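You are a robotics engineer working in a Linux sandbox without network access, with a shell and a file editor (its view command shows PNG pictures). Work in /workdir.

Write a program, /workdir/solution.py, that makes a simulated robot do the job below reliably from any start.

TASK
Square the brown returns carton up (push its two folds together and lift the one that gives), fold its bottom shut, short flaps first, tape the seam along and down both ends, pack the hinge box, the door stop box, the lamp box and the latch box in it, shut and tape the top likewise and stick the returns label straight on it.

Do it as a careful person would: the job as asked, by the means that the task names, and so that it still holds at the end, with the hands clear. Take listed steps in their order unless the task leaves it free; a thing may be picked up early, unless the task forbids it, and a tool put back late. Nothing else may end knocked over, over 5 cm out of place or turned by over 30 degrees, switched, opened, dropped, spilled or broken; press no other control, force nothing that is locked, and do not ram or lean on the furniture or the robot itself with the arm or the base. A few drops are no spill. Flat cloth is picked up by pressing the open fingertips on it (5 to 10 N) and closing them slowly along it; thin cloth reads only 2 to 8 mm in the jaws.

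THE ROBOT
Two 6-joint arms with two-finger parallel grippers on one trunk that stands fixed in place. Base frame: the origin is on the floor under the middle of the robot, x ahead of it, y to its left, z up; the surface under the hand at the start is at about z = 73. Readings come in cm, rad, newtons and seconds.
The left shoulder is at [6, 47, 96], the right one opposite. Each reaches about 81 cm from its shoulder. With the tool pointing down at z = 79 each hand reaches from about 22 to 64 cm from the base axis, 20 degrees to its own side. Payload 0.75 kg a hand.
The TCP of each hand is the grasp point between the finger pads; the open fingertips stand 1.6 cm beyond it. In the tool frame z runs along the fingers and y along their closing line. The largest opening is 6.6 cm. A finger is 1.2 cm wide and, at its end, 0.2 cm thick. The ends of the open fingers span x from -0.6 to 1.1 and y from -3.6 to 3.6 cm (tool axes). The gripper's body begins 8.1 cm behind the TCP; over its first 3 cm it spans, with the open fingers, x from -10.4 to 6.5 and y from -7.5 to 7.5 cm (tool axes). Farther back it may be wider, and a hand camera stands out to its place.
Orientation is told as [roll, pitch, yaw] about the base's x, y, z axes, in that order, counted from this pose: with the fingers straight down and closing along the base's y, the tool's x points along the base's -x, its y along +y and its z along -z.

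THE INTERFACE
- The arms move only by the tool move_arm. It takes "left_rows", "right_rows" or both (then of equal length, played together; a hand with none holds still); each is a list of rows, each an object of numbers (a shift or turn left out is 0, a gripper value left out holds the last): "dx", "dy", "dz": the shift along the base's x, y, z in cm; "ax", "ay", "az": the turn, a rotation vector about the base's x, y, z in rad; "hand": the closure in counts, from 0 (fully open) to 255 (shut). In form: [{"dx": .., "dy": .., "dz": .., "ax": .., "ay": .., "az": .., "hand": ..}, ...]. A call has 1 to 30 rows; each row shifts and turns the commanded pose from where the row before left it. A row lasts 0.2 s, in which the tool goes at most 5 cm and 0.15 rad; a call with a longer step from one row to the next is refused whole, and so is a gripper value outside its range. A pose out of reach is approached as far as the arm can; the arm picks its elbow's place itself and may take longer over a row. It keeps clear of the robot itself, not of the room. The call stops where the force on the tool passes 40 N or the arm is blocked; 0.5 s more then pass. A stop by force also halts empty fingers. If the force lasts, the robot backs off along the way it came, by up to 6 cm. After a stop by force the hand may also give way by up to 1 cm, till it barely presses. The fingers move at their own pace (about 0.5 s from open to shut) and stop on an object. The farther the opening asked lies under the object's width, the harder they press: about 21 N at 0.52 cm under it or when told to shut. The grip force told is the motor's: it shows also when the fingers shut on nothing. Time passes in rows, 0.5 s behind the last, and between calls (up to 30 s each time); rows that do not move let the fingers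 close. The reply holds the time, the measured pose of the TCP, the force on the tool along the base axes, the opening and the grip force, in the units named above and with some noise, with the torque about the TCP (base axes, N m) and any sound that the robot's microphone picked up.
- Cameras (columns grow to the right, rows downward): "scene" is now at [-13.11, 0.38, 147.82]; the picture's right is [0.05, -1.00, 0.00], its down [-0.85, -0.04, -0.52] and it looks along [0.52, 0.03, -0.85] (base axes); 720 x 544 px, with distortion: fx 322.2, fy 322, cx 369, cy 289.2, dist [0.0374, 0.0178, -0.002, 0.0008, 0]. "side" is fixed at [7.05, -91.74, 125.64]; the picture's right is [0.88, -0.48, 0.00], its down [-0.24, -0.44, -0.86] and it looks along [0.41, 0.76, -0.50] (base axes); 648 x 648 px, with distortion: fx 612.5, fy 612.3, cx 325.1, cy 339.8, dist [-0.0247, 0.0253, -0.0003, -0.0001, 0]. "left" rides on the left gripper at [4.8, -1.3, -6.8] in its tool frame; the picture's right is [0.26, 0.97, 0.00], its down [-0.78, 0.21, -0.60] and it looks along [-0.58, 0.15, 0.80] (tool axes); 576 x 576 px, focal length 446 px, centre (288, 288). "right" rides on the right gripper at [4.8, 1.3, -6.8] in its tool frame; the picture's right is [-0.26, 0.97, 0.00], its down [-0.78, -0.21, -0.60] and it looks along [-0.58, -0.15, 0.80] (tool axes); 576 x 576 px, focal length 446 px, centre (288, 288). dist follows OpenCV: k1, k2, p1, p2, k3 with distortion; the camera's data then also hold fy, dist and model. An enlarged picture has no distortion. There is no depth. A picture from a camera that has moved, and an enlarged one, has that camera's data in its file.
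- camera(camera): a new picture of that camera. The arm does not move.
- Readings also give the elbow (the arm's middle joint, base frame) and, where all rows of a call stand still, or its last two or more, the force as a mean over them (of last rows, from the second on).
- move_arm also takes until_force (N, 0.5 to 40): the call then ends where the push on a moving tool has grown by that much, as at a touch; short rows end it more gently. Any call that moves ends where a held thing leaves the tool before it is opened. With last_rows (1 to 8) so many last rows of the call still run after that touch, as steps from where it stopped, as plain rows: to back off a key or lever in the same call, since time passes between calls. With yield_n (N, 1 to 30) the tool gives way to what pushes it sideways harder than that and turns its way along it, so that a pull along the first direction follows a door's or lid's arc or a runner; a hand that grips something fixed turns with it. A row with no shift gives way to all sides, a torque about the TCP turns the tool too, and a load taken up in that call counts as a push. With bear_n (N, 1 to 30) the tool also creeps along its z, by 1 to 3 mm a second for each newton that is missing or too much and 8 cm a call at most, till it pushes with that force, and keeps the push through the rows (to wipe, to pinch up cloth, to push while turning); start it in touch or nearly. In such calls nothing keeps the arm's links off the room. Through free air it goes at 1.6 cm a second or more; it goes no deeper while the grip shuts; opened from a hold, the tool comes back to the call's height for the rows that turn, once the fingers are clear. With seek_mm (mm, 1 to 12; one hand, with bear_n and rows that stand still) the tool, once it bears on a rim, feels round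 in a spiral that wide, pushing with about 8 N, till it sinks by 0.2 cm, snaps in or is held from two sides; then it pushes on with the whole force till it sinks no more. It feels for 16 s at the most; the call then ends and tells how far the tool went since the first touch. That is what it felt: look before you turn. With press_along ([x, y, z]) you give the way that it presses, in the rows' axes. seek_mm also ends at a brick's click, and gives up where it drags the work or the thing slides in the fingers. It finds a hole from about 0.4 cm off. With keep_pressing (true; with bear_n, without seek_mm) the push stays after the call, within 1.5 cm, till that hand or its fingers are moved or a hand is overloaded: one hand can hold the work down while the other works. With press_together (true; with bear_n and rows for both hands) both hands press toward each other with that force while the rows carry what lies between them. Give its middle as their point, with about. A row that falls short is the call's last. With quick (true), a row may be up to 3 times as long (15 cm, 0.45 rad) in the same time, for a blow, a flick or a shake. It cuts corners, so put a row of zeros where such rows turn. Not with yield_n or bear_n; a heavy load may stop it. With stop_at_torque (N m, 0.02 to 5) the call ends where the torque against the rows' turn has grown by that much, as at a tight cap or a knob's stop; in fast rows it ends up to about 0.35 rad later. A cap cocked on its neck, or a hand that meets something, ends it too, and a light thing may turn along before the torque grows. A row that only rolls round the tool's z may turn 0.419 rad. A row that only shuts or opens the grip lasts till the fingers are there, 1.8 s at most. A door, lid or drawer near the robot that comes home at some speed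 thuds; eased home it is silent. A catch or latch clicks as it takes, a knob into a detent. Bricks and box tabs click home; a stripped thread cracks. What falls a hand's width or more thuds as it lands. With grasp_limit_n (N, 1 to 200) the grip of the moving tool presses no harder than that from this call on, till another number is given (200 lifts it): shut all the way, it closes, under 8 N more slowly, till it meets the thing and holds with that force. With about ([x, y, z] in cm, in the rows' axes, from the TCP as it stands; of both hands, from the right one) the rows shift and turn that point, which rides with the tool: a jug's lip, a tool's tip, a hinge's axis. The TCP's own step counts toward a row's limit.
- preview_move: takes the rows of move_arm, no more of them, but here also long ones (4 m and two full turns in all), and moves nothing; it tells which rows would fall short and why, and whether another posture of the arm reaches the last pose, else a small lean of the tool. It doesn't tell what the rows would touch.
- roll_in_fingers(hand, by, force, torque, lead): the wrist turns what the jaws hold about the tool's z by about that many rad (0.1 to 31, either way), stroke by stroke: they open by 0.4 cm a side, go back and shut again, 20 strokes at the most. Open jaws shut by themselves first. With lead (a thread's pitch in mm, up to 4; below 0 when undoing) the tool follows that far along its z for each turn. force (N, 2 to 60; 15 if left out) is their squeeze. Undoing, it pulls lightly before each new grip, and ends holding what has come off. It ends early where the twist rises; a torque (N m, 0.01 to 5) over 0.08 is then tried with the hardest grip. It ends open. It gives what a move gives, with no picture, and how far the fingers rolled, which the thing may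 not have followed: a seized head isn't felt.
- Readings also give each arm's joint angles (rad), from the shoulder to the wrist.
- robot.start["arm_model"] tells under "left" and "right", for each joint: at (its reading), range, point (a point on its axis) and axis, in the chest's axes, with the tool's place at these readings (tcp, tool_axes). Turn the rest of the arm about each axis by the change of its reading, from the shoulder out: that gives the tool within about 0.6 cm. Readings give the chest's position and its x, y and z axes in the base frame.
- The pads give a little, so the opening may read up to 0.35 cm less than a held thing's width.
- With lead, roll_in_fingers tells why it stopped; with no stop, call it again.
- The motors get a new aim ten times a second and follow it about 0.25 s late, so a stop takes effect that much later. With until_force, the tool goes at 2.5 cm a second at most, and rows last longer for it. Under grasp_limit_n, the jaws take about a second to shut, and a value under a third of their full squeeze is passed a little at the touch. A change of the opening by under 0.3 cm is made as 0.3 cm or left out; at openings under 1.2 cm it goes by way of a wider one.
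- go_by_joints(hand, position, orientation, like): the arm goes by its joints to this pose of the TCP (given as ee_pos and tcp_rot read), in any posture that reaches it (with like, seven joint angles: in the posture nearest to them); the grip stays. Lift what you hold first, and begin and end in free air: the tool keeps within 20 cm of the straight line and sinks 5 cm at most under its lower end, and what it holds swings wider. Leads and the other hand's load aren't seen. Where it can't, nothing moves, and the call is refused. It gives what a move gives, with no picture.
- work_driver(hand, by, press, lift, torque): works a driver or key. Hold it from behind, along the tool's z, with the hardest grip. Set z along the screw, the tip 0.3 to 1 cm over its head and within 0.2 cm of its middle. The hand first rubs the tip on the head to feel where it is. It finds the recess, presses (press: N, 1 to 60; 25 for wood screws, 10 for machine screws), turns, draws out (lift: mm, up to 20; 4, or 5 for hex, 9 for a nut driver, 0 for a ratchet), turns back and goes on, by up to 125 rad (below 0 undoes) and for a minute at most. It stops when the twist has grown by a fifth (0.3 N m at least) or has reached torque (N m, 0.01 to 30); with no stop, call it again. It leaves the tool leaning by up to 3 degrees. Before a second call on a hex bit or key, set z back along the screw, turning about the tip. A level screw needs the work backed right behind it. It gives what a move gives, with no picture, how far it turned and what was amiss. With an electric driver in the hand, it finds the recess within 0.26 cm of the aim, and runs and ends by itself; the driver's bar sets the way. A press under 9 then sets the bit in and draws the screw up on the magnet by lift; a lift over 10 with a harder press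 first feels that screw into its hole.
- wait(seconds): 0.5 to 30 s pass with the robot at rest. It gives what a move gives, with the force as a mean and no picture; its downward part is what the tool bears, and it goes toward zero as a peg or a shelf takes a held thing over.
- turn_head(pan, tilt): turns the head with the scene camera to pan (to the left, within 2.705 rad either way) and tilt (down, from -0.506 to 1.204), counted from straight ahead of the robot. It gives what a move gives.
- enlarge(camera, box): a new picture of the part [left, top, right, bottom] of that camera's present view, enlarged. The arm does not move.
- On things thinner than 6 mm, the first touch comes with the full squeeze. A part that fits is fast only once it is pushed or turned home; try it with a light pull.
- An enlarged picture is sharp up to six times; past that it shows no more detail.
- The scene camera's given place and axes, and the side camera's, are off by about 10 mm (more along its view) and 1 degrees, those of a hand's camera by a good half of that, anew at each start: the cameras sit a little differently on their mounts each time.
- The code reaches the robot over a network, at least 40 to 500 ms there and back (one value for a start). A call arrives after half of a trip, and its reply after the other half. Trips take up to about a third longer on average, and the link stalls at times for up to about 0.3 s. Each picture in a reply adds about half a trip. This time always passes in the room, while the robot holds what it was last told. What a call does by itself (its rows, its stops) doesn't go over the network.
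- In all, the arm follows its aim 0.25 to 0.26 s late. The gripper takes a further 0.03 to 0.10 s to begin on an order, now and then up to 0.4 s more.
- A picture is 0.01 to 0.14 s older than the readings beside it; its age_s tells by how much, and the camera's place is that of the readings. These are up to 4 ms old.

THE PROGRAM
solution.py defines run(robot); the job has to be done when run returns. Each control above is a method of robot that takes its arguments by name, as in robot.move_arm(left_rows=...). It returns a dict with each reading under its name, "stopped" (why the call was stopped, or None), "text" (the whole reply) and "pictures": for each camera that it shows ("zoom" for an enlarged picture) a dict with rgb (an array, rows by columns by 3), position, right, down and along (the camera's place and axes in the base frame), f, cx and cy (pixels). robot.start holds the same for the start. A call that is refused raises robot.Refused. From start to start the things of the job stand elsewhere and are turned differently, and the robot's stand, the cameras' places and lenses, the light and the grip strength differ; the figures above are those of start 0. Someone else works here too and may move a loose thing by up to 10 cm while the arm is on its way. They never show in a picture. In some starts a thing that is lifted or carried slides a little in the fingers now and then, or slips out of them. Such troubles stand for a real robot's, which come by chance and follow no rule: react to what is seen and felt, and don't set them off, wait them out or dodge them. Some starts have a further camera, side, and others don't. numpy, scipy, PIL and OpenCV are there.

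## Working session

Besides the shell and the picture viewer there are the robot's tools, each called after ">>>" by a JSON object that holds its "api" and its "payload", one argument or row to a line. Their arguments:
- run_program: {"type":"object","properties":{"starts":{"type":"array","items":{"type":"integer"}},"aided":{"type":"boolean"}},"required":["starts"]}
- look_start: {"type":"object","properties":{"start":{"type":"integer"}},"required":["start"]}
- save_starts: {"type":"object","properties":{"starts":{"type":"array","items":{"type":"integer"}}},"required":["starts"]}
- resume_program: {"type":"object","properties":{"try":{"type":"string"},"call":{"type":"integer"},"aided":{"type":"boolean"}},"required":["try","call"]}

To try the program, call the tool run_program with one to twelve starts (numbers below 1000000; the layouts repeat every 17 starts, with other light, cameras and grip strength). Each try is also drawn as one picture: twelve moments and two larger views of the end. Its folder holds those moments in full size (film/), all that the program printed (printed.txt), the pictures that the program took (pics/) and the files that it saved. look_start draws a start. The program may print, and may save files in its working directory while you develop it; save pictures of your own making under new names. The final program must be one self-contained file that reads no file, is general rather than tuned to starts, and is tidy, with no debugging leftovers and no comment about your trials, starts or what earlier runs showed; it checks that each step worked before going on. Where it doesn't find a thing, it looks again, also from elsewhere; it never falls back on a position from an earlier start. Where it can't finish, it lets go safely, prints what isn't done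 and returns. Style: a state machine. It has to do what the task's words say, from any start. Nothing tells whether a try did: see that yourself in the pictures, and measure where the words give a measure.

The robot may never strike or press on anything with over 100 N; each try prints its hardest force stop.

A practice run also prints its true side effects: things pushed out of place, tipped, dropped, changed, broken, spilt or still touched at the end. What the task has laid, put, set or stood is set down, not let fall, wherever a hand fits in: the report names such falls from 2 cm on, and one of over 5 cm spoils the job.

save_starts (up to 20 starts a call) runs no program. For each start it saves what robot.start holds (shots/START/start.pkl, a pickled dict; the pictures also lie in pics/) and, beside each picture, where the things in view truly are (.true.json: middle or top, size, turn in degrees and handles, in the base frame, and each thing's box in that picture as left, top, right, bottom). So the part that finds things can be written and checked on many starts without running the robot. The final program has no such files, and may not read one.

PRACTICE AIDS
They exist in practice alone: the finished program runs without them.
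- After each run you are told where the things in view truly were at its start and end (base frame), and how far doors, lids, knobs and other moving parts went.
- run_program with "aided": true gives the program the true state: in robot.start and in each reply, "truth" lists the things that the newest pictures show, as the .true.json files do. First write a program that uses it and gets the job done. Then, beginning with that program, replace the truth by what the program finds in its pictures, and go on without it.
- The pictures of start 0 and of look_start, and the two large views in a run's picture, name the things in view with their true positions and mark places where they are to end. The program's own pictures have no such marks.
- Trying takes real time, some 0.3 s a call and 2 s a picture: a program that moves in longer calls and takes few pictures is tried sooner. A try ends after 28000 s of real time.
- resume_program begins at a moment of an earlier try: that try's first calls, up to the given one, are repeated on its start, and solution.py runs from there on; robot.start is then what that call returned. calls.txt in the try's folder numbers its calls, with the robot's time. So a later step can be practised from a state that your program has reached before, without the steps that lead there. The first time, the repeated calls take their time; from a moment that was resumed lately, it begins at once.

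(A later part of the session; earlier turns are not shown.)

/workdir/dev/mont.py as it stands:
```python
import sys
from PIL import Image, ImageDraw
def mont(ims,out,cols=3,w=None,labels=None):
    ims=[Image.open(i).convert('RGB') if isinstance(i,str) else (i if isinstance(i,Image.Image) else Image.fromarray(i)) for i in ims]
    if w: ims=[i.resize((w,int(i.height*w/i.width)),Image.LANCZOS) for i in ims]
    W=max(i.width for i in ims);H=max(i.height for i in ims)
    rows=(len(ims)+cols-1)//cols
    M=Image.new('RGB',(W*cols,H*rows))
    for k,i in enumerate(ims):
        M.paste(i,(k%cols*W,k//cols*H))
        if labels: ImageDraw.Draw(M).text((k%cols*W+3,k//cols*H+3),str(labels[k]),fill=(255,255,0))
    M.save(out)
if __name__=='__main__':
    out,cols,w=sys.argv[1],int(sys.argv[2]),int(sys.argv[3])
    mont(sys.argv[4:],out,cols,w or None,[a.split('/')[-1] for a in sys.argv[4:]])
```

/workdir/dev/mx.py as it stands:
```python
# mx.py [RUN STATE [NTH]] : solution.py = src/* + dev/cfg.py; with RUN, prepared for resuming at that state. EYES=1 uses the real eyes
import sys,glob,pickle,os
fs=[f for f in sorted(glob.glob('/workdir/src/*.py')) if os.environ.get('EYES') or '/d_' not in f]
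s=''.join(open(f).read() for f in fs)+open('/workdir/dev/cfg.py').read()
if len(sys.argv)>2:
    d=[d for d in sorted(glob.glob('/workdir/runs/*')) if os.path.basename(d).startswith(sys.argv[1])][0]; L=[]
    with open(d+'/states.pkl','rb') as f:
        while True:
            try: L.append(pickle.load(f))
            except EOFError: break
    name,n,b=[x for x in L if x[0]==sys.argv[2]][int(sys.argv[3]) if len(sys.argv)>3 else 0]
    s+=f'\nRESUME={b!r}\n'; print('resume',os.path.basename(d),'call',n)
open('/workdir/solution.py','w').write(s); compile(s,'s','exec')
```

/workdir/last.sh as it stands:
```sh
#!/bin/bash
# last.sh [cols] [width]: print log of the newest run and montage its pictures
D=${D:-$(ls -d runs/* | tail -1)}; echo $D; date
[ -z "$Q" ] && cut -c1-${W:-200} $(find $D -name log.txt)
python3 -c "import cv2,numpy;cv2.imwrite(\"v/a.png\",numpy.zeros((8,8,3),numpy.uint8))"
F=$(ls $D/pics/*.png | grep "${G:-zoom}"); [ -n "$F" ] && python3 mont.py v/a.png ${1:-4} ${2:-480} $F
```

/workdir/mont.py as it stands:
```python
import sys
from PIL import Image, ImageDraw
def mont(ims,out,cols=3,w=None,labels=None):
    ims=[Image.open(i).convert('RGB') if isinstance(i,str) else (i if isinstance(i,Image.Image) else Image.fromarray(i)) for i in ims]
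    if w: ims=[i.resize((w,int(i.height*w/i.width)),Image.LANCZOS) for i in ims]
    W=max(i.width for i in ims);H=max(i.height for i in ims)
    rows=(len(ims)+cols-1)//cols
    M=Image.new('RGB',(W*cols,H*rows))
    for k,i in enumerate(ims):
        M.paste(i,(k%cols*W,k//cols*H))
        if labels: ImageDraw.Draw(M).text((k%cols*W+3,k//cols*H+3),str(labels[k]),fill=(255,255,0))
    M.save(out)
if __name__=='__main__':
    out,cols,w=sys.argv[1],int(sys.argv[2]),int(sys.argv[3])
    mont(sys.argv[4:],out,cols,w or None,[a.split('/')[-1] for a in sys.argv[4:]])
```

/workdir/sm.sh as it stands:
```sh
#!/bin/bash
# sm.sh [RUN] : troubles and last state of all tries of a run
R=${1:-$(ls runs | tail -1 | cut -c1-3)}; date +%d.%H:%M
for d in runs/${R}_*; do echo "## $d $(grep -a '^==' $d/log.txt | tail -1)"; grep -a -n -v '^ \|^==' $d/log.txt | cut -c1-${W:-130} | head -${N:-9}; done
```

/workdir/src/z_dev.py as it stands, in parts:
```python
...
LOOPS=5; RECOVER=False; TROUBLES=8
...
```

>>> {"api": "run_program", "payload": {
  "starts": [11,4,5,7,9,10,12,13],
  "aided": true
}}

```text
start 11: the program ran to its end; ended at 358 s after 330 calls; force stops 0; side effects: none; picture: runs/092_start11/film.png
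truly, at the start (base frame, cm): brown returns carton middle [41.1, -25.9, 73.2], turned -65.0 degrees; hinge box middle [36.5, 5.3, 74.9], turned 85.0 degrees; brown returns carton inside top [37.1, -27.7, 81.8], turned -65.0 degrees; door stop box middle [37.4, 15.5, 75.4], turned 85.0 degrees; lamp box middle [28.7, 6.0, 76.3], turned 85.0 degrees; latch box middle [29.4, 16.2, 75.1], turned 85.0 degrees; returns label middle [49.1, 4.7, 80.5], turned -69.0 degrees; spares tray middle [33.0, 10.9, 73.6], turned 85.0 degrees; label feeder middle [51.6, 5.6, 76.7], turned -69.0 degrees; brown returns carton left bottom flap middle [31.5, -26.4, 73.9], turned to 0.0 degrees (shut 90.0, open 0.0); brown returns carton left wall middle [39.7, -22.7, 73.9], turned to 2.0 degrees (shut 90.0, open 0.0); brown returns carton front bottom flap middle [32.6, -29.8, 73.2], turned to 0.0 degrees (shut 90.0, open 0.0); brown returns carton left top flap middle [47.8, -18.9, 73.9], turned to 0.0 degrees (shut 90.0, open 0.0); brown returns carton front top flap middle [49.7, -21.9, 73.2], turned to 0.0 degrees (shut 90.0, open 0.0); brown returns carton back bottom flap middle [39.7, -45.2, 74.2], turned to 0.0 degrees (shut 90.0, open 0.0); brown returns carton back wall middle [48.2, -41.3, 74.2], turned to 178.0 degrees (shut 90.0, open 0.0)
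truly, at the end (base frame, cm): brown returns carton middle [32.7, -26.0, 86.6], turned -54.0 degrees; hinge box middle [36.5, 5.3, 74.9], turned 85.0 degrees; brown returns carton inside top [39.8, -20.9, 91.1], turned -54.0 degrees; door stop box middle [37.4, 15.5, 75.4], turned 85.0 degrees; lamp box middle [28.7, 6.0, 76.3], turned 85.0 degrees; latch box middle [29.4, 16.2, 75.1], turned 85.0 degrees; returns label middle [49.1, 4.7, 80.5], turned -69.0 degrees; brown returns carton front bottom flap middle [32.7, -26.0, 96.0], turned to -1.2 degrees (shut 90.0, open 0.0); blue tape gun middle [41.5, -64.8, 75.9], turned 11.0 degrees; brown returns carton right bottom flap middle [44.7, -27.4, 91.4], turned to 88.8 degrees (shut 90.0, open 0.0); brown returns carton right wall middle [47.1, -31.0, 86.6], turned to 87.7 degrees (shut 90.0, open 0.0); brown returns carton front top flap middle [32.8, -26.0, 77.3], turned to 0.3 degrees (shut 90.0, open 0.0); brown returns carton right top flap middle [47.1, -31.0, 77.7], turned to 0.4 degrees (shut 90.0, open 0.0); brown returns carton left bottom flap middle [35.1, -14.6, 92.9], turned to 68.7 degrees (shut 90.0, open 0.0); brown returns carton back bottom flap middle [46.7, -16.7, 96.0], turned to 8.2 degrees (shut 90.0, open 0.0)
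truly, parts that move: brown returns carton left bottom flap turns from 90 (shut) to 0 (open) degrees: 0 at the start, -0.1 to 126.7 on the way, 68.7 at the end; brown returns carton left wall turns from 90 (shut) to 0 (open) degrees: 2 at the start, 2 to 135 on the way, 87.7 at the end; brown returns carton front bottom flap turns from 90 (shut) to 0 (open) degrees: 0 at the start, -1.6 to 0.5 on the way, -1.2 at the end; brown returns carton left top flap turns from 90 (shut) to 0 (open) degrees: 0 at the start, -0.4 to 0 on the way, -0.4 at the end; brown returns carton front top flap turns from 90 (shut) to 0 (open) degrees: 0 at the start, -0.1 to 4.7 on the way, 0.3 at the end; brown returns carton back bottom flap turns from 90 (shut) to 0 (open) degrees: 0 at the start, -6.8 to 28.3 on the way, 8.2 at the end; brown returns carton back wall turns from 90 (shut) to 0 (open) degrees: 178 at the start, 45 to 178 on the way, 92.3 at the end; brown returns carton right bottom flap turns from 90 (shut) to 0 (open) degrees: -0 at the start, -0.1 to 162.5 on the way, 88.8 at the end

start 4: the program ran to its end; ended at 520 s after 390 calls; force stops 0; side effects: none; picture: runs/092_start4/film.png
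truly, at the start (base frame, cm): brown returns carton middle [46.1, -14.3, 73.2], turned -106.0 degrees; hinge box middle [29.7, 10.4, 74.9], turned 8.0 degrees; brown returns carton inside top [41.8, -13.1, 81.8], turned -106.0 degrees; door stop box middle [39.8, 11.8, 75.4], turned 8.0 degrees; lamp box middle [28.6, 18.1, 76.3], turned 8.0 degrees; latch box middle [38.7, 19.7, 75.1], turned 8.0 degrees; returns label middle [52.4, 7.9, 80.5], turned -78.0 degrees; spares tray middle [34.3, 15.1, 73.6], turned 8.0 degrees; brown returns carton back bottom flap middle [32.5, -28.1, 74.2], turned to 0.0 degrees (shut 90.0, open 0.0); brown returns carton back wall middle [41.5, -30.6, 74.2], turned to 178.0 degrees (shut 90.0, open 0.0); brown returns carton front bottom flap middle [37.1, -11.7, 73.2], turned to 0.0 degrees (shut 90.0, open 0.0); brown returns carton left bottom flap middle [38.4, -8.5, 73.9], turned to 0.0 degrees (shut 90.0, open 0.0); brown returns carton right bottom flap middle [31.9, -31.6, 73.5], turned to -0.0 degrees (shut 90.0, open 0.0); brown returns carton left wall middle [47.1, -10.9, 73.9], turned to 2.0 degrees (shut 90.0, open 0.0); brown returns carton right wall middle [40.6, -34.0, 73.5], turned to 2.0 degrees (shut 90.0, open 0.0); label feeder middle [55.0, 8.4, 76.7], turned -78.0 degrees
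truly, at the end (base frame, cm): brown returns carton middle [46.4, -14.5, 86.6], turned -93.0 degrees; hinge box middle [29.7, 10.4, 74.9], turned 8.0 degrees; brown returns carton inside top [55.0, -14.9, 91.1], turned -93.0 degrees; door stop box middle [39.8, 11.8, 75.4], turned 8.0 degrees; lamp box middle [28.6, 18.1, 76.3], turned 8.0 degrees; latch box middle [38.7, 19.7, 75.1], turned 8.0 degrees; returns label middle [52.4, 7.9, 80.5], turned -78.0 degrees; blue tape gun middle [44.8, -60.4, 75.9], turned 0.0 degrees; brown returns carton right wall middle [54.4, -27.3, 86.6], turned to 88.6 degrees (shut 90.0, open 0.0); brown returns carton right bottom flap middle [54.7, -23.0, 91.4], turned to 88.4 degrees (shut 90.0, open 0.0); brown returns carton front bottom flap middle [46.9, -14.5, 96.0], turned to 6.5 degrees (shut 90.0, open 0.0); brown returns carton right top flap middle [54.4, -27.2, 77.7], turned to 0.9 degrees (shut 90.0, open 0.0); spares tray middle [34.3, 15.1, 73.6], turned 8.0 degrees
truly, parts that move: brown returns carton back bottom flap turns from 90 (shut) to 0 (open) degrees: 0 at the start, -15.4 to 90.3 on the way, 51.2 at the end; brown returns carton back wall turns from 90 (shut) to 0 (open) degrees: 178 at the start, 45 to 178 on the way, 91.4 at the end; brown returns carton front bottom flap turns from 90 (shut) to 0 (open) degrees: 0 at the start, -8.3 to 20.3 on the way, 6.5 at the end; brown returns carton left bottom flap turns from 90 (shut) to 0 (open) degrees: 0 at the start, 0 to 115.3 on the way, 86.3 at the end; brown returns carton right bottom flap turns from 90 (shut) to 0 (open) degrees: -0 at the start, -0.3 to 161 on the way, 88.4 at the end; brown returns carton left wall turns from 90 (shut) to 0 (open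) degrees: 2 at the start, 2 to 135 on the way, 88.6 at the end; brown returns carton right wall turns from 90 (shut) to 0 (open) degrees: 2 at the start, 2 to 135 on the way, 88.6 at the end; brown returns carton back top flap turns from 90 (shut) to 0 (open) degrees: 0 at the start, -2.3 to 13 on the way, 2.9 at the end

start 5: the program ran to its end; ended at 935 s after 639 calls; force stops 2, the hardest at 44 N; side effects: returns carton back bottom is still touched; returns carton front bottom is still touched; returns gun is still touched; picture: runs/092_start5/film.png
truly, at the start (base frame, cm): brown returns carton middle [46.9, -21.0, 73.2], turned -90.0 degrees; hinge box middle [36.1, 9.9, 74.9], turned 12.0 degrees; brown returns carton inside top [42.4, -21.0, 81.8], turned -90.0 degrees; door stop box middle [46.1, 12.0, 75.4], turned 12.0 degrees; lamp box middle [34.5, 17.5, 76.3], turned 12.0 degrees; latch box middle [44.5, 19.8, 75.1], turned 12.0 degrees; returns label middle [59.0, 9.5, 80.5], turned -65.0 degrees; brown returns carton left bottom flap middle [37.9, -17.6, 73.9], turned to 0.0 degrees (shut 90.0, open 0.0); brown returns carton front bottom flap middle [37.5, -21.1, 73.2], turned to 0.0 degrees (shut 90.0, open 0.0); brown returns carton left wall middle [46.9, -17.5, 73.9], turned to 2.0 degrees (shut 90.0, open 0.0); spares tray middle [40.4, 14.9, 73.6], turned 12.0 degrees; brown returns carton left top flap middle [55.9, -17.5, 73.9], turned to 0.0 degrees (shut 90.0, open 0.0); brown returns carton front top flap middle [56.3, -21.0, 73.2], turned to 0.0 degrees (shut 90.0, open 0.0); brown returns carton back bottom flap middle [37.6, -38.1, 74.2], turned to 0.0 degrees (shut 90.0, open 0.0); brown returns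 carton back wall middle [47.0, -38.0, 74.2], turned to 178.0 degrees (shut 90.0, open 0.0); label feeder middle [61.4, 10.6, 76.7], turned -65.0 degrees
truly, at the end (base frame, cm): brown returns carton middle [30.7, -23.8, 87.1], turned -47.0 degrees; hinge box middle [36.1, 9.9, 74.9], turned 12.0 degrees; brown returns carton inside top [36.8, -17.7, 91.7], turned -47.0 degrees; door stop box middle [46.1, 12.0, 75.4], turned 12.0 degrees; lamp box middle [34.5, 17.5, 76.3], turned 12.0 degrees; latch box middle [44.5, 19.8, 75.1], turned 12.0 degrees; returns label middle [59.0, 9.5, 80.5], turned -65.0 degrees; brown returns carton left bottom flap middle [31.5, -11.9, 91.4], turned to 90.0 degrees (shut 90.0, open 0.0); blue tape gun middle [52.6, -34.5, 99.3], turned 132.0 degrees; brown returns carton left wall middle [28.9, -8.9, 86.4], turned to 89.9 degrees (shut 90.0, open 0.0); brown returns carton back bottom flap middle [40.0, -14.8, 92.4], turned to 90.0 degrees (shut 90.0, open 0.0); brown returns carton front bottom flap middle [33.6, -20.7, 92.2], turned to 90.3 degrees (shut 90.0, open 0.0); brown returns carton back wall middle [43.5, -12.0, 87.4], turned to 90.1 degrees (shut 90.0, open 0.0); brown returns carton right bottom flap middle [42.1, -23.5, 92.4], turned to 90.0 degrees (shut 90.0, open 0.0); brown returns carton left top flap middle [29.4, -9.2, 77.4], turned to -0.5 degrees (shut 90.0, open 0.0); brown returns carton right wall middle [45.3, -26.9, 88.1], turned to 89.9 degrees (shut 90.0, open 0.0)
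truly, parts that move: brown returns carton left bottom flap turns from 90 (shut) to 0 (open) degrees: 0 at the start, -0.1 to 115.7 on the way, 90 at the end; brown returns carton front bottom flap turns from 90 (shut) to 0 (open) degrees: 0 at the start, -1.2 to 90.3 on the way, 90.3 at the end; brown returns carton left wall turns from 90 (shut) to 0 (open) degrees: 2 at the start, 2 to 135 on the way, 89.9 at the end; brown returns carton left top flap turns from 90 (shut) to 0 (open) degrees: 0 at the start, -1.5 to 0 on the way, -0.5 at the end; brown returns carton front top flap turns from 90 (shut) to 0 (open) degrees: 0 at the start, -1.9 to 6.4 on the way, 0.6 at the end; brown returns carton back bottom flap turns from 90 (shut) to 0 (open) degrees: 0 at the start, -20.9 to 90.3 on the way, 90 at the end; brown returns carton back wall turns from 90 (shut) to 0 (open) degrees: 178 at the start, 45 to 178 on the way, 90.1 at the end; brown returns carton back top flap turns from 90 (shut) to 0 (open) degrees: 0 at the start, -1 to 2.7 on the way, 1.4 at the end

start 7: the program ran to its end; ended at 774 s after 448 calls; force stops 0; side effects: returns stops is still touched; picture: runs/092_start7/film.png
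truly, at the start (base frame, cm): brown returns carton middle [45.1, -24.9, 73.2], turned -78.0 degrees; hinge box middle [42.0, 8.3, 74.9], turned 96.0 degrees; brown returns carton inside top [40.7, -25.8, 81.8], turned -78.0 degrees; door stop box middle [40.9, 18.4, 75.4], turned 96.0 degrees; lamp box middle [34.2, 7.4, 76.3], turned 96.0 degrees; latch box middle [32.9, 17.5, 75.1], turned 96.0 degrees; returns label middle [51.8, 9.9, 80.5], turned -83.0 degrees; spares tray middle [37.4, 13.0, 73.6], turned 96.0 degrees; label feeder middle [54.4, 10.2, 76.7], turned -83.0 degrees; brown returns carton front bottom flap middle [35.9, -26.8, 73.2], turned to 0.0 degrees (shut 90.0, open 0.0); brown returns carton left bottom flap middle [35.6, -23.3, 73.9], turned to 0.0 degrees (shut 90.0, open 0.0); brown returns carton back bottom flap middle [39.4, -43.5, 74.2], turned to 0.0 degrees (shut 90.0, open 0.0); brown returns carton left wall middle [44.4, -21.5, 73.9], turned to 2.0 degrees (shut 90.0, open 0.0); brown returns carton back wall middle [48.6, -41.5, 74.2], turned to 178.0 degrees (shut 90.0, open 0.0); brown returns carton right bottom flap middle [40.5, -46.8, 73.5], turned to -0.0 degrees (shut 90.0, open 0.0); brown returns carton left top flap middle [53.2, -19.6, 73.9], turned to 0.0 degrees (shut 90.0, open 0.0)
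truly, at the end (base frame, cm): brown returns carton middle [44.0, -24.7, 78.2], turned -56.0 degrees; hinge box middle [39.6, -28.8, 75.1], turned -58.0 degrees; brown returns carton inside top [36.8, -29.6, 73.8], turned -56.0 degrees; door stop box middle [52.2, -3.8, 105.5], turned 44.0 degrees; lamp box middle [33.5, 7.4, 76.3], turned 93.0 degrees; latch box middle [32.9, 17.5, 75.1], turned 96.0 degrees; returns label middle [51.8, 9.9, 80.5], turned -83.0 degrees; brown returns carton front top flap middle [44.1, -24.6, 87.6], turned to -1.3 degrees (shut 90.0, open 0.0); label feeder middle [54.4, 10.2, 76.7], turned -83.0 degrees; brown returns carton left top flap middle [29.9, -19.5, 87.2], turned to 1.1 degrees (shut 90.0, open 0.0); brown returns carton left wall middle [29.8, -19.4, 78.2], turned to 90.9 degrees (shut 90.0, open 0.0); spares tray middle [37.4, 13.0, 73.6], turned 96.0 degrees; brown returns carton right top flap middle [43.6, -39.5, 87.2], turned to 0.8 degrees (shut 90.0, open 0.0); brown returns carton front bottom flap middle [40.4, -27.1, 73.2], turned to 90.1 degrees (shut 90.0, open 0.0); brown returns carton back top flap middle [29.5, -34.3, 87.6], turned to -0.3 degrees (shut 90.0, open 0.0); brown returns carton left bottom flap middle [32.2, -23.0, 73.6], turned to 89.8 degrees (shut 90.0, open 0.0)
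truly, parts that move: brown returns carton front bottom flap turns from 90 (shut) to 0 (open) degrees: 0 at the start, -1 to 90.3 on the way, 90.1 at the end; brown returns carton left bottom flap turns from 90 (shut) to 0 (open) degrees: 0 at the start, 0 to 109.5 on the way, 89.8 at the end; brown returns carton back bottom flap turns from 90 (shut) to 0 (open) degrees: 0 at the start, -11.3 to 90.3 on the way, 90.1 at the end; brown returns carton left wall turns from 90 (shut) to 0 (open) degrees: 2 at the start, 2 to 135 on the way, 90.9 at the end; brown returns carton back wall turns from 90 (shut) to 0 (open) degrees: 178 at the start, 45 to 178 on the way, 89.1 at the end; brown returns carton right bottom flap turns from 90 (shut) to 0 (open) degrees: -0 at the start, -0 to 155.8 on the way, 89.8 at the end; brown returns carton left top flap turns from 90 (shut) to 0 (open) degrees: 0 at the start, -1.4 to 1.2 on the way, 1.1 at the end; brown returns carton front top flap turns from 90 (shut) to 0 (open) degrees: 0 at the start, -2.8 to 2.2 on the way, -1.3 at the end

start 9: the program ran to its end; ended at 391 s after 319 calls; force stops 0; side effects: none; picture: runs/092_start9/film.png
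truly, at the start (base frame, cm): hinge box middle [29.1, 18.1, 74.9], turned -69.0 degrees; brown returns carton inside top [38.6, -12.7, 81.8], turned -91.0 degrees; door stop box middle [32.9, 8.6, 75.4], turned -69.0 degrees; lamp box middle [36.4, 20.9, 76.3], turned -69.0 degrees; latch box middle [40.3, 11.5, 75.1], turned -69.0 degrees; returns label middle [52.4, 22.3, 80.5], turned -114.0 degrees; spares tray middle [34.7, 14.7, 73.6], turned -69.0 degrees; label feeder middle [54.7, 21.2, 76.7], turned -114.0 degrees; brown returns carton left bottom flap middle [34.2, -9.1, 73.9], turned to 0.0 degrees (shut 90.0, open 0.0); brown returns carton front bottom flap middle [33.7, -12.6, 73.2], turned to 0.0 degrees (shut 90.0, open 0.0); brown returns carton left wall middle [43.2, -9.3, 73.9], turned to 2.0 degrees (shut 90.0, open 0.0); brown returns carton back bottom flap middle [33.3, -29.6, 74.2], turned to 0.0 degrees (shut 90.0, open 0.0); brown returns carton right bottom flap middle [33.6, -33.1, 73.5], turned to -0.0 degrees (shut 90.0, open 0.0); brown returns carton back wall middle [42.7, -29.8, 74.2], turned to 178.0 degrees (shut 90.0, open 0.0); brown returns carton left top flap middle [52.2, -9.5, 73.9], turned to 0.0 degrees (shut 90.0, open 0.0); brown returns carton front top flap middle [52.5, -13.0, 73.2], turned to 0.0 degrees (shut 90.0, open 0.0)
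truly, at the end (base frame, cm): brown returns carton middle [42.8, -10.7, 86.6], turned -91.0 degrees; hinge box middle [29.1, 18.1, 74.9], turned -69.0 degrees; brown returns carton inside top [51.5, -10.8, 91.1], turned -91.0 degrees; door stop box middle [32.9, 8.6, 75.4], turned -69.0 degrees; lamp box middle [36.4, 21.0, 76.3], turned -69.0 degrees; latch box middle [40.3, 11.6, 75.1], turned -69.0 degrees; returns label middle [52.4, 22.3, 80.5], turned -114.0 degrees; blue tape gun middle [42.1, -50.8, 75.9], turned 13.0 degrees; brown returns carton right wall middle [51.3, -23.3, 86.6], turned to 87.8 degrees (shut 90.0, open 0.0); brown returns carton right bottom flap middle [51.5, -19.0, 91.4], turned to 89.0 degrees (shut 90.0, open 0.0)
truly, parts that move: brown returns carton left bottom flap turns from 90 (shut) to 0 (open) degrees: 0 at the start, 0 to 113.3 on the way, 85.8 at the end; brown returns carton front bottom flap turns from 90 (shut) to 0 (open) degrees: 0 at the start, -3.8 to 9.7 on the way, 1.4 at the end; brown returns carton left wall turns from 90 (shut) to 0 (open) degrees: 2 at the start, 2 to 135 on the way, 87.8 at the end; brown returns carton back bottom flap turns from 90 (shut) to 0 (open) degrees: 0 at the start, -27.2 to 90.4 on the way, 52.3 at the end; brown returns carton right bottom flap turns from 90 (shut) to 0 (open) degrees: -0 at the start, -0 to 160.2 on the way, 89 at the end; brown returns carton back wall turns from 90 (shut) to 0 (open) degrees: 178 at the start, 45 to 178 on the way, 92.2 at the end; brown returns carton left top flap turns from 90 (shut) to 0 (open) degrees: 0 at the start, -1.4 to 0 on the way, -1.3 at the end; brown returns carton front top flap turns from 90 (shut) to 0 (open) degrees: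 0 at the start, -4.5 to 2.2 on the way, -1.2 at the end

start 10: the program ran to its end; ended at 282 s after 278 calls; force stops 1, the hardest at 44 N; side effects: returns carton is still touched; picture: runs/092_start10/film.png
truly, at the start (base frame, cm): brown returns carton middle [46.4, -12.9, 73.2], turned -96.0 degrees; hinge box middle [42.6, 11.1, 74.9], turned 117.0 degrees; brown returns carton inside top [41.9, -12.4, 81.8], turned -96.0 degrees; door stop box middle [37.9, 20.2, 75.4], turned 117.0 degrees; lamp box middle [35.7, 7.5, 76.3], turned 117.0 degrees; latch box middle [30.8, 16.5, 75.1], turned 117.0 degrees; returns label middle [54.8, 13.7, 80.5], turned -86.0 degrees; spares tray middle [36.6, 13.9, 73.6], turned 117.0 degrees; label feeder middle [57.4, 13.8, 76.7], turned -86.0 degrees; brown returns carton left bottom flap middle [37.8, -8.4, 73.9], turned to 0.0 degrees (shut 90.0, open 0.0); brown returns carton front bottom flap middle [37.0, -11.9, 73.2], turned to 0.0 degrees (shut 90.0, open 0.0); brown returns carton left wall middle [46.7, -9.4, 73.9], turned to 2.0 degrees (shut 90.0, open 0.0); brown returns carton back bottom flap middle [35.3, -28.8, 74.2], turned to 0.0 degrees (shut 90.0, open 0.0); brown returns carton right bottom flap middle [35.3, -32.3, 73.5], turned to -0.0 degrees (shut 90.0, open 0.0); brown returns carton back wall middle [44.6, -29.8, 74.2], turned to 178.0 degrees (shut 90.0, open 0.0); brown returns carton left top flap middle [55.7, -10.3, 73.9], turned to 0.0 degrees (shut 90.0, open 0.0)
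truly, at the end (base frame, cm): brown returns carton middle [26.1, -25.8, 80.7], turned -65.0 degrees; hinge box middle [42.8, 12.6, 74.9], turned 114.0 degrees; brown returns carton inside top [27.3, -25.2, 90.3], turned -65.0 degrees; door stop box middle [38.6, 21.9, 75.4], turned 114.0 degrees; lamp box middle [35.7, 9.3, 76.3], turned 114.0 degrees; latch box middle [31.3, 18.5, 75.1], turned 115.0 degrees; returns label middle [54.8, 13.7, 80.5], turned -86.0 degrees; brown returns carton right bottom flap middle [30.8, -32.7, 90.6], turned to 90.3 degrees (shut 90.0, open 0.0); brown returns carton right wall middle [36.0, -35.0, 87.8], turned to 87.7 degrees (shut 90.0, open 0.0); brown returns carton back bottom flap middle [28.1, -25.6, 99.4], turned to 12.8 degrees (shut 90.0, open 0.0); brown returns carton front bottom flap middle [19.2, -29.1, 86.1], turned to 0.4 degrees (shut 90.0, open 0.0); blue tape gun middle [44.9, -53.7, 75.9], turned 24.0 degrees; brown returns carton right top flap middle [42.6, -31.8, 82.6], turned to 1.4 degrees (shut 90.0, open 0.0); brown returns carton back wall middle [35.4, -22.1, 94.9], turned to 92.3 degrees (shut 90.0, open 0.0); brown returns carton left bottom flap middle [22.7, -18.8, 91.2], turned to 69.8 degrees (shut 90.0, open 0.0); brown returns carton back top flap middle [42.4, -18.9, 89.5], turned to -0.2 degrees (shut 90.0, open 0.0)
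truly, parts that move: brown returns carton left bottom flap turns from 90 (shut) to 0 (open) degrees: 0 at the start, -0.1 to 122.5 on the way, 69.8 at the end; brown returns carton front bottom flap turns from 90 (shut) to 0 (open) degrees: 0 at the start, -1.3 to 0.8 on the way, 0.4 at the end; brown returns carton left wall turns from 90 (shut) to 0 (open) degrees: 2 at the start, 2 to 135 on the way, 87.7 at the end; brown returns carton back bottom flap turns from 90 (shut) to 0 (open) degrees: 0 at the start, -11.7 to 34.3 on the way, 12.8 at the end; brown returns carton right bottom flap turns from 90 (shut) to 0 (open) degrees: -0 at the start, -0 to 162.7 on the way, 90.3 at the end; brown returns carton back wall turns from 90 (shut) to 0 (open) degrees: 178 at the start, 45 to 178 on the way, 92.3 at the end; brown returns carton left top flap turns from 90 (shut) to 0 (open) degrees: 0 at the start, -1.4 to 0.1 on the way, -0.3 at the end; brown returns carton back top flap turns from 90 (shut) to 0 (open) degrees: 0 at the start, -1.2 to 1.4 on the way, -0.2 at the end

start 12: the program ran to its end; ended at 715 s after 531 calls; force stops 0; side effects: none; picture: runs/092_start12/film.png
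truly, at the start (base frame, cm): brown returns carton middle [45.7, -17.2, 73.2], turned -96.0 degrees; hinge box middle [32.2, 16.0, 74.9], turned -99.0 degrees; brown returns carton inside top [41.3, -16.7, 81.8], turned -96.0 degrees; door stop box middle [30.6, 5.9, 75.4], turned -99.0 degrees; lamp box middle [39.9, 14.8, 76.3], turned -99.0 degrees; latch box middle [38.5, 4.7, 75.1], turned -99.0 degrees; returns label middle [54.4, 10.2, 80.5], turned -107.0 degrees; spares tray middle [35.3, 10.3, 73.6], turned -99.0 degrees; label feeder middle [56.9, 9.4, 76.7], turned -107.0 degrees; brown returns carton left bottom flap middle [37.2, -12.7, 73.9], turned to 0.0 degrees (shut 90.0, open 0.0); brown returns carton back bottom flap middle [34.6, -33.0, 74.2], turned to 0.0 degrees (shut 90.0, open 0.0); brown returns carton left wall middle [46.1, -13.7, 73.9], turned to 2.0 degrees (shut 90.0, open 0.0); brown returns carton front bottom flap middle [36.4, -16.2, 73.2], turned to 0.0 degrees (shut 90.0, open 0.0); brown returns carton back wall middle [43.9, -34.1, 74.2], turned to 178.0 degrees (shut 90.0, open 0.0); brown returns carton left top flap middle [55.1, -14.7, 73.9], turned to 0.0 degrees (shut 90.0, open 0.0); brown returns carton back top flap middle [53.2, -35.1, 74.2], turned to 0.0 degrees (shut 90.0, open 0.0)
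truly, at the end (base frame, cm): brown returns carton middle [68.7, -17.1, 78.2], turned -108.0 degrees; hinge box middle [32.2, 16.0, 74.9], turned -99.0 degrees; brown returns carton inside top [60.5, -14.4, 73.8], turned -108.0 degrees; door stop box middle [30.6, 5.9, 75.4], turned -99.0 degrees; lamp box middle [39.9, 14.8, 76.3], turned -99.0 degrees; latch box middle [38.5, 4.7, 75.1], turned -99.0 degrees; returns label middle [54.4, 10.2, 80.5], turned -107.0 degrees; blue tape gun middle [42.7, -64.4, 75.9], turned 4.0 degrees; brown returns carton right top flap middle [56.9, -25.8, 87.2], turned to 0.2 degrees (shut 90.0, open 0.0)
truly, parts that move: brown returns carton left bottom flap turns from 90 (shut) to 0 (open) degrees: 0 at the start, 0 to 113.9 on the way, 89.9 at the end; brown returns carton back bottom flap turns from 90 (shut) to 0 (open) degrees: 0 at the start, -11.7 to 90.5 on the way, 90.2 at the end; brown returns carton left wall turns from 90 (shut) to 0 (open) degrees: 2 at the start, 2 to 135 on the way, 91.8 at the end; brown returns carton front bottom flap turns from 90 (shut) to 0 (open) degrees: 0 at the start, -1.2 to 90.3 on the way, 90.2 at the end; brown returns carton back wall turns from 90 (shut) to 0 (open) degrees: 178 at the start, 45 to 178 on the way, 88.2 at the end; brown returns carton left top flap turns from 90 (shut) to 0 (open) degrees: 0 at the start, -1.4 to 0.5 on the way, 0.5 at the end; brown returns carton back top flap turns from 90 (shut) to 0 (open) degrees: 0 at the start, -1.1 to 6.4 on the way, 0.8 at the end; brown returns carton front top flap turns from 90 (shut) to 0 (open) degrees: 0 at the start, -1.8 to 1.8 on the way, 0.4 at the end

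start 13: the program ran to its end; ended at 411 s after 331 calls; force stops 0; side effects: none; picture: runs/092_start13/film.png
truly, at the start (base frame, cm): brown returns carton middle [50.0, -15.8, 73.2], turned -107.0 degrees; hinge box middle [43.9, 16.2, 74.9], turned 90.0 degrees; brown returns carton inside top [45.7, -14.5, 81.8], turned -107.0 degrees; door stop box middle [43.8, 26.4, 75.4], turned 90.0 degrees; lamp box middle [36.1, 16.2, 76.3], turned 90.0 degrees; latch box middle [35.8, 26.4, 75.1], turned 90.0 degrees; returns label middle [57.8, 10.4, 80.5], turned -75.0 degrees; spares tray middle [39.9, 21.4, 73.6], turned 90.0 degrees; brown returns carton left bottom flap middle [42.4, -9.8, 73.9], turned to 0.0 degrees (shut 90.0, open 0.0); brown returns carton front bottom flap middle [41.0, -13.1, 73.2], turned to 0.0 degrees (shut 90.0, open 0.0); label feeder middle [60.3, 11.1, 76.7], turned -75.0 degrees; brown returns carton left wall middle [51.0, -12.4, 73.9], turned to 2.0 degrees (shut 90.0, open 0.0); brown returns carton back bottom flap middle [36.0, -29.3, 74.2], turned to 0.0 degrees (shut 90.0, open 0.0); brown returns carton right bottom flap middle [35.4, -32.8, 73.5], turned to -0.0 degrees (shut 90.0, open 0.0); brown returns carton back wall middle [45.0, -32.0, 74.2], turned to 178.0 degrees (shut 90.0, open 0.0); brown returns carton left top flap middle [59.6, -15.1, 73.9], turned to 0.0 degrees (shut 90.0, open 0.0)
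truly, at the end (base frame, cm): brown returns carton middle [41.0, -12.1, 86.6], turned -75.0 degrees; hinge box middle [43.9, 16.2, 74.9], turned 90.0 degrees; brown returns carton inside top [49.4, -9.9, 91.1], turned -75.0 degrees; door stop box middle [43.8, 26.4, 75.4], turned 90.0 degrees; lamp box middle [36.1, 16.2, 76.3], turned 90.0 degrees; latch box middle [35.8, 26.4, 75.1], turned 90.0 degrees; returns label middle [57.8, 10.4, 80.5], turned -75.0 degrees; blue tape gun middle [45.0, -53.7, 75.9], turned 9.0 degrees; spares tray middle [39.9, 21.4, 73.6], turned 90.0 degrees; brown returns carton right wall middle [52.6, -21.9, 86.6], turned to 88.5 degrees (shut 90.0, open 0.0); brown returns carton front bottom flap middle [41.6, -11.9, 96.0], turned to 8.3 degrees (shut 90.0, open 0.0); brown returns carton right bottom flap middle [51.6, -17.7, 91.4], turned to 88.5 degrees (shut 90.0, open 0.0)
truly, parts that move: brown returns carton left bottom flap turns from 90 (shut) to 0 (open) degrees: 0 at the start, 0 to 111.9 on the way, 86.4 at the end; brown returns carton front bottom flap turns from 90 (shut) to 0 (open) degrees: 0 at the start, -1 to 23.1 on the way, 8.3 at the end; brown returns carton left wall turns from 90 (shut) to 0 (open) degrees: 2 at the start, 2 to 135 on the way, 88.5 at the end; brown returns carton back bottom flap turns from 90 (shut) to 0 (open) degrees: 0 at the start, -17.9 to 90.3 on the way, 52.2 at the end; brown returns carton right bottom flap turns from 90 (shut) to 0 (open) degrees: -0 at the start, -0 to 160.4 on the way, 88.5 at the end; brown returns carton back wall turns from 90 (shut) to 0 (open) degrees: 178 at the start, 45 to 178 on the way, 91.5 at the end; brown returns carton left top flap turns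 from 90 (shut) to 0 (open) degrees: 0 at the start, -1.4 to 0 on the way, -1.2 at the end; brown returns carton front top flap turns from 90 (shut) to 0 (open) degrees: 0 at the start, -6 to 2.6 on the way, -1.4 at the end
```

```bash
cd /workdir; W=150 N=7 ./sm.sh
```

```text
30.08:14
## runs/092_start10 == recover n=278 t=275.2
39:fold_far_flap: the far flap has not folded
45:set_upright: the right arm was stopped on its way: stopped (right hand): the force on the tool passed its limit at 44 N (the readings are from afte
51:set_upright: the carton has been moved
56:set_upright: the carton does not lie on its side
61:set_upright: the carton does not lie on its side
66:set_upright: the carton does not lie on its side
71:set_upright: the carton does not lie on its side
## runs/092_start11 == recover n=330 t=357.7
15:stand_up: a move ended early: stopped in row 4 (right hand): the held thing left the tool; the commanded pose is now the measured one
59:fold_far_flap: the far flap has not folded
76:spread_flap: the right arm has no posture for [ 46. -17. 104.]
82:spread_flap: the right arm has no posture for [ 46. -17. 104.]
88:spread_flap: the right arm has no posture for [ 46. -17. 104.]
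94:spread_flap: the right arm has no posture for [ 46. -17. 104.]
100:spread_flap: the right arm has no posture for [ 46. -17. 104.]
## runs/092_start12 == recover n=531 t=714.9
8:open_up: the carton has not opened
16:open_up: the carton has not opened
73:tape_left_end: the right arm can't follow its way
112:set_upright: the carton has been moved
118:take_far_flap: the right arm has no posture for [ 68. -19.  95.]
124:take_far_flap: the right arm has no posture for [ 68. -19.  95.]
130:take_far_flap: the right arm has no posture for [ 68. -19.  95.]
## runs/092_start13 == recover n=331 t=410.6
47:check_long_flaps: the long flaps are not shut
55:check_long_flaps: the long flaps are not shut
63:check_long_flaps: the long flaps are not shut
67:hold_far_flap: the right arm has no posture for [ 52.  -8. 101.]
71:hold_far_flap: the right arm has no posture for [ 52.  -8. 101.]
75:hold_far_flap: the right arm has no posture for [ 52.  -8. 101.]
79:hold_far_flap: the right arm has no posture for [ 52.  -8. 101.]
## runs/092_start4 == recover n=390 t=519.8
11:open_up: the carton has not opened
58:check_long_flaps: the long flaps are not shut
66:check_long_flaps: the long flaps are not shut
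74:check_long_flaps: the long flaps are not shut
78:hold_far_flap: the right arm has no posture for [ 59. -14. 101.]
82:hold_far_flap: the right arm has no posture for [ 59. -14. 101.]
86:hold_far_flap: the right arm has no posture for [ 59. -14. 101.]
## runs/092_start5 == recover n=639 t=934.8
14:open_up: a move ended early: stopped in row 1 (left hand): the force on the tool passed its limit at 40 N (the readings are from after the stop); t
22:open_up: the carton has not opened
30:open_up: the carton has not opened
41:open_up: the carton has not opened
52:open_up: a move ended early: stopped in row 2 (left hand): the force on the tool passed its limit at 44 N (the readings are from after the stop); t
112:tape_right_end: the tape has not caught on the wall
123:tape_right_end: the tape has not caught on the wall
## runs/092_start7 == recover n=448 t=762.3
96:stow: the right arm has no free way to [ 35. -23.  97.]
98:recover: the right arm has no free way to [32. -3. 82.]
100:recover: the right arm has no free way to [32. -3. 82.]
102:recover: the right arm has no free way to [32. -3. 82.]
104:recover: the right arm has no free way to [32. -3. 82.]
106:recover: the right arm has no free way to [32. -3. 82.]
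108:recover: the right arm has no free way to [32. -3. 82.]
## runs/092_start9 == recover n=319 t=390.5
32:fold_short_flaps: the left flap does not give
52:check_long_flaps: the long flaps are not shut
60:check_long_flaps: the long flaps are not shut
64:hold_far_flap: the right arm has no posture for [ 55. -10. 101.]
68:hold_far_flap: the right arm has no posture for [ 55. -10. 101.]
72:hold_far_flap: the right arm has no posture for [ 55. -10. 101.]
76:hold_far_flap: the right arm has no posture for [ 55. -10. 101.]
```

```bash
cd /workdir; F='s/ | .*up / up/; s/    carton //; s/roll -\?0 //'; for s in 4 9 13; do echo "## $s"; grep -a -B5 -m1 '^check_long' runs/092_start$s/log.txt | sed "$F" | cut -c1-100; done; for s in 10 11; do echo "## $s"; grep -a -B7 -A3 -m1 '^fold_far' runs/092_start$s/log.txt | sed "$F" | cut -c1-100; done
```

```text
## 4
n=247 (38.4,-21.2) yaw -55 th 87.7 N-1 F-2 L105 R105 up0.1
n=254 (38.6,-20.9) yaw -57 th 88.4 N1 F90 L90 R90 up0.1
== fold_near_flap n=254 t=373.4
== check_long_flaps n=270 t=392.6
n=271 (44.2,-17.0) yaw -55 th 87.7 N5 F53 L110 R89 up0.1
check_long_flaps: the long flaps are not shut
## 9
n=196 (39.8,-25.0) yaw -51 th 87.7 N-1 F-8 L100 R100 up0.1
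n=203 (38.2,-26.1) yaw -56 th 92.1 N-0 F90 L91 R91 up0.1
== fold_near_flap n=203 t=289.2
== check_long_flaps n=220 t=308.5
n=221 (40.8,-24.8) yaw -54 th 90.9 N2 F53 L93 R89 up0.1
check_long_flaps: the long flaps are not shut
## 13
n=185 (38.6,-21.5) yaw -54 th 87.7 N-1 F-4 L93 R94 up0.1
n=192 (36.4,-23.0) yaw -63 th 92.1 N-0 F90 L90 R90 up0.1
== fold_near_flap n=192 t=277.6
== check_long_flaps n=206 t=293.9
n=207 (40.4,-21.0) yaw -58 roll -1 th 88.3 N7 F53 L91 R89 up0.1
check_long_flaps: the long flaps are not shut
## 10
n=156 (36.3,-17.1) yaw -38 th 87.8 N-1 F-0 L109 R48 up0.1
== crease_right_flap n=156 t=196.0
   ! 162 204.4 ['stopped in row 1 (right hand): the held thing left the tool; the commanded pose is 
   ! 163 206.2 ['stopped in row 1 (right hand): the held thing left the tool; the commanded pose is 
== fold_far_flap n=165 t=208.5
n=169 (35.4,-17.0) yaw -37 th 89.4 N-1 F-0 L106 R92 up0.1
n=176 (31.9,-19.4) yaw -38 th 92.1 N-0 F34 L97 R92 up0.1
fold_far_flap: the far flap has not folded
== recover n=176 t=221.0
n=192 (30.1,-25.3) yaw -51 roll 73 th 87.8 N1 F12 L70 R91 up2.9
== set_upright n=192 t=243.9
## 11
n=190 (39.0,-21.3) yaw -55 th 87.3 N0 F1 L50 R44 up0.1
n=202 (36.8,-19.4) yaw -42 th 87.5 N-1 F0 L116 R44 up0.1
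== crease_right_flap n=202 t=258.0
   ! 208 267.2 ['stopped in row 1 (right hand): the held thing left the tool; the commanded pose is 
== fold_far_flap n=210 t=269.6
n=214 (36.3,-19.3) yaw -43 th 89.8 N-1 F-1 L115 R89 up0.1
n=221 (31.3,-22.6) yaw -53 th 92.1 N-1 F27 L94 R89 up0.1
fold_far_flap: the far flap has not folded
== recover n=221 t=283.1
n=237 (32.0,-22.1) yaw -51 th 87.7 N-1 F12 L69 R89 up0.1
== fold_short_flaps n=237 t=304.9
```

```bash
cd /workdir; cat > dev/cfg.py <<'E'
STOP=lambda n,j: n in('recover','check_long_flaps')
TRACE=('fold_near_flap',); FILM={'fold_near_flap':15}; CAM='scene'; LOOPS=14; RECOVER=True
E
python3 dev/mx.py 092_start4 fold_near_flap
```

```text
resume 092_start4 call 254
```

>>> {"api": "resume_program", "payload": {
  "try": "092_start4",
  "call": 254,
  "aided": true
}}

```text
start 4: the program ran to its end; ended at 399 s after 30 calls; force stops 0; side effects: returns carton is still touched; returns carton left bottom is still touched; picture: runs/093_start4/film.png
truly, at the start (base frame, cm): brown returns carton middle [46.1, -14.3, 73.2], turned -106.0 degrees; hinge box middle [29.7, 10.4, 74.9], turned 8.0 degrees; brown returns carton inside top [41.8, -13.1, 81.8], turned -106.0 degrees; door stop box middle [39.8, 11.8, 75.4], turned 8.0 degrees; lamp box middle [28.6, 18.1, 76.3], turned 8.0 degrees; latch box middle [38.7, 19.7, 75.1], turned 8.0 degrees; returns label middle [52.4, 7.9, 80.5], turned -78.0 degrees; spares tray middle [34.3, 15.1, 73.6], turned 8.0 degrees; brown returns carton back bottom flap middle [32.5, -28.1, 74.2], turned to 0.0 degrees (shut 90.0, open 0.0); brown returns carton back wall middle [41.5, -30.6, 74.2], turned to 178.0 degrees (shut 90.0, open 0.0); brown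 returns carton front bottom flap middle [37.1, -11.7, 73.2], turned to 0.0 degrees (shut 90.0, open 0.0); brown returns carton left bottom flap middle [38.4, -8.5, 73.9], turned to 0.0 degrees (shut 90.0, open 0.0); brown returns carton right bottom flap middle [31.9, -31.6, 73.5], turned to -0.0 degrees (shut 90.0, open 0.0); brown returns carton left wall middle [47.1, -10.9, 73.9], turned to 2.0 degrees (shut 90.0, open 0.0); brown returns carton right wall middle [40.6, -34.0, 73.5], turned to 2.0 degrees (shut 90.0, open 0.0); label feeder middle [55.0, 8.4, 76.7], turned -78.0 degrees
truly, at the end (base frame, cm): brown returns carton middle [37.3, -20.4, 86.6], turned -50.0 degrees; hinge box middle [29.7, 10.4, 74.9], turned 8.0 degrees; brown returns carton inside top [44.0, -14.8, 91.1], turned -50.0 degrees; door stop box middle [39.8, 11.8, 75.4], turned 8.0 degrees; lamp box middle [28.6, 18.1, 76.3], turned 8.0 degrees; latch box middle [38.7, 19.7, 75.1], turned 8.0 degrees; returns label middle [52.4, 7.9, 80.5], turned -78.0 degrees; brown returns carton left bottom flap middle [38.8, -8.8, 89.8], turned to 110.6 degrees (shut 90.0, open 0.0); brown returns carton left wall middle [36.3, -5.7, 86.6], turned to 88.3 degrees (shut 90.0, open 0.0); brown returns carton front bottom flap middle [37.6, -20.2, 96.0], turned to 5.0 degrees (shut 90.0, open 0.0); brown returns carton back bottom flap middle [48.3, -11.8, 94.3], turned to 53.2 degrees (shut 90.0, open 0.0); brown returns carton left top flap middle [36.2, -5.6, 77.6], turned to -1.1 degrees (shut 90.0, open 0.0); brown returns carton front top flap middle [37.1, -20.6, 77.3], turned to -4.3 degrees (shut 90.0, open 0.0); brown returns carton right bottom flap middle [49.3, -20.9, 91.4], turned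 to 88.7 degrees (shut 90.0, open 0.0); brown returns carton back wall middle [50.9, -9.6, 86.6], turned to 91.7 degrees (shut 90.0, open 0.0); brown returns carton right wall middle [52.0, -24.3, 86.6], turned to 88.3 degrees (shut 90.0, open 0.0)
truly, parts that move: brown returns carton back bottom flap turns from 90 (shut) to 0 (open) degrees: 0 at the start, -15.4 to 90.3 on the way, 53.2 at the end; brown returns carton back wall turns from 90 (shut) to 0 (open) degrees: 178 at the start, 45 to 178 on the way, 91.7 at the end; brown returns carton front bottom flap turns from 90 (shut) to 0 (open) degrees: 0 at the start, -8.3 to 19.9 on the way, 5 at the end; brown returns carton left bottom flap turns from 90 (shut) to 0 (open) degrees: 0 at the start, 0 to 114.3 on the way, 110.6 at the end; brown returns carton right bottom flap turns from 90 (shut) to 0 (open) degrees: -0 at the start, -0.3 to 161 on the way, 88.7 at the end; brown returns carton left wall turns from 90 (shut) to 0 (open) degrees: 2 at the start, 2 to 135 on the way, 88.3 at the end; brown returns carton right wall turns from 90 (shut) to 0 (open) degrees: 2 at the start, 2 to 135 on the way, 88.3 at the end; brown returns carton back top flap turns from 90 (shut) to 0 (open) degrees: 0 at the start, -2.3 to 7.8 on the way, 7.8 at the end
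```

```bash
cd /workdir; ./last.sh 4 380 | sed 's/ | .*up / up/; s/roll -\?0 //' | paste - - | cut -c1-200 | tr -s ' '
```

```text
runs/093_start4	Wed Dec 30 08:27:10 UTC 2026
== fold_near_flap n=254 t=373.7	 ~ (38.6,-20.9) yaw -57 th 88.4 N2 F90 L90 R90 up0.1
 n=257 t=374.8 l p[ 27.5 -16.9 97.8] err[-0.2 0. 0.5] P[0. 0. 0.] F[ 1. -14.4 -0.8] w6.6	 ~ (38.6,-20.9) yaw -57 th 88.4 N2 F90 L90 R90 up0.1
 n=259 t=376.7 l p[ 27.5 -16.8 98.2] err[-0.2 -0.1 0. ] P[0. 0. 0.] F[ 0.3 -12.2 -2.7] w6.6	 ~ (38.7,-20.9) yaw -57 th 88.3 N10 F90 L90 R90 up0.1
 n=261 t=378.3 l p[ 28.2 -16.1 98.3] err[ 0.8 0.3 -0.3] P[1.7 1.1 0. ] F[ -0.3 -16.4 -0.6] w6.6	 ~ (38.7,-20.9) yaw -57 th 88.3 N10 F90 L90 R90 up0.1
 n=263 t=379.7 l p[ 28.3 -16.1 98.2] err[ 0.7 0.3 -0.3] P[1.7 1.1 0. ] F[ -3.4 -13. 1.1] w6.6	 ~ (38.8,-20.8) yaw -57 th 88.3 N18 F90 L90 R90 up0.1
 n=265 t=381.3 l p[ 29.1 -15.6 98.1] err[ 1.1 0.6 -0.4] P[ 3.3 2.2 -1. ] F[ -4.9 -15.6 1.3] w6.6	 ~ (38.8,-20.8) yaw -57 th 88.3 N20 F90 L90 R90 up0.1
 n=267 t=382.8 l p[ 29.3 -15.5 98. ] err[ 0.9 0.5 -0.4] P[ 3.3 2.2 -1. ] F[ -7.7 -10.9 0.5] w6.6	 ~ (38.8,-20.7) yaw -57 th 88.3 N20 F90 L90 R90 up0.1
 n=269 t=384.5 l p[ 29.4 -15.4 97.9] err[ 2.1 1.2 -1. ] P[ 3.3 2.2 -3. ] F[ -7.3 -18.5 3.3] w6.6	 ~ (38.8,-20.7) yaw -57 th 88.3 N20 F90 L90 R90 up0.1
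 n=271 t=385.9 l p[ 29.4 -15.3 97.9] err[ 2.1 1.2 -1. ] P[ 3.3 2.2 -3. ] F[ -7. -14.4 2.2] w6.6	 ~ (38.8,-20.7) yaw -57 th 88.4 N20 F90 L90 R90 up0.1
 n=273 t=387.5 l p[ 29.5 -15.3 97.8] err[ 3. 1.8 -2. ] P[ 1.7 1.1 -5. ] F[ -6.8 -17.2 8.1] w6.6	 ~ (38.8,-20.7) yaw -57 th 88.4 N20 F90 L90 R90 up0.1
 n=275 t=389.1 l p[ 29.5 -15.3 97.8] err[ 3. 1.8 -2. ] P[ 1.7 1.1 -5. ] F[ -7.5 -17.4 8.9] w6.6	 ~ (38.8,-20.7) yaw -57 th 88.4 N20 F90 L90 R90 up0.1
 n=277 t=390.6 l p[ 29.2 -15.7 96.5] err[ 3.7 2.4 -2.1] P[ 0. 0. -7.] F[ -9.3 -11.6 15. ] w6.6	 ~ (38.8,-20.7) yaw -57 th 88.4 N20 F90 L90 R90 up0.1
 n=279 t=392.1 l p[ 29.1 -15.6 96.3] err[ 3.8 2.4 -1.8] P[ 0. 0. -7.] F[ -8.6 -10.5 13.1] w6.6	 ~ (39.9,-20.2) yaw -61 th 89.1 N11 F90 L93 R90 up0.1
 n=281 t=393.7 l p[ 29. -15.1 92.8] err[3.9 1.9 0.2] P[ -0. -0. -15.] F[-6.8 -7. 12.4] w6.6	 ~ (44.1,-15.0) yaw -50 th 88.3 N5 F53 L111 R89 up0.1
 n=283 t=395.9 r p[ 37.7 -15.9 102.6] err[ 0.4 -0.2 0.3] P[0. 0. 0.] F[ 0.5 -0.1 -3.5] w0.0	== check_long_flaps n=284 t=398.5
```

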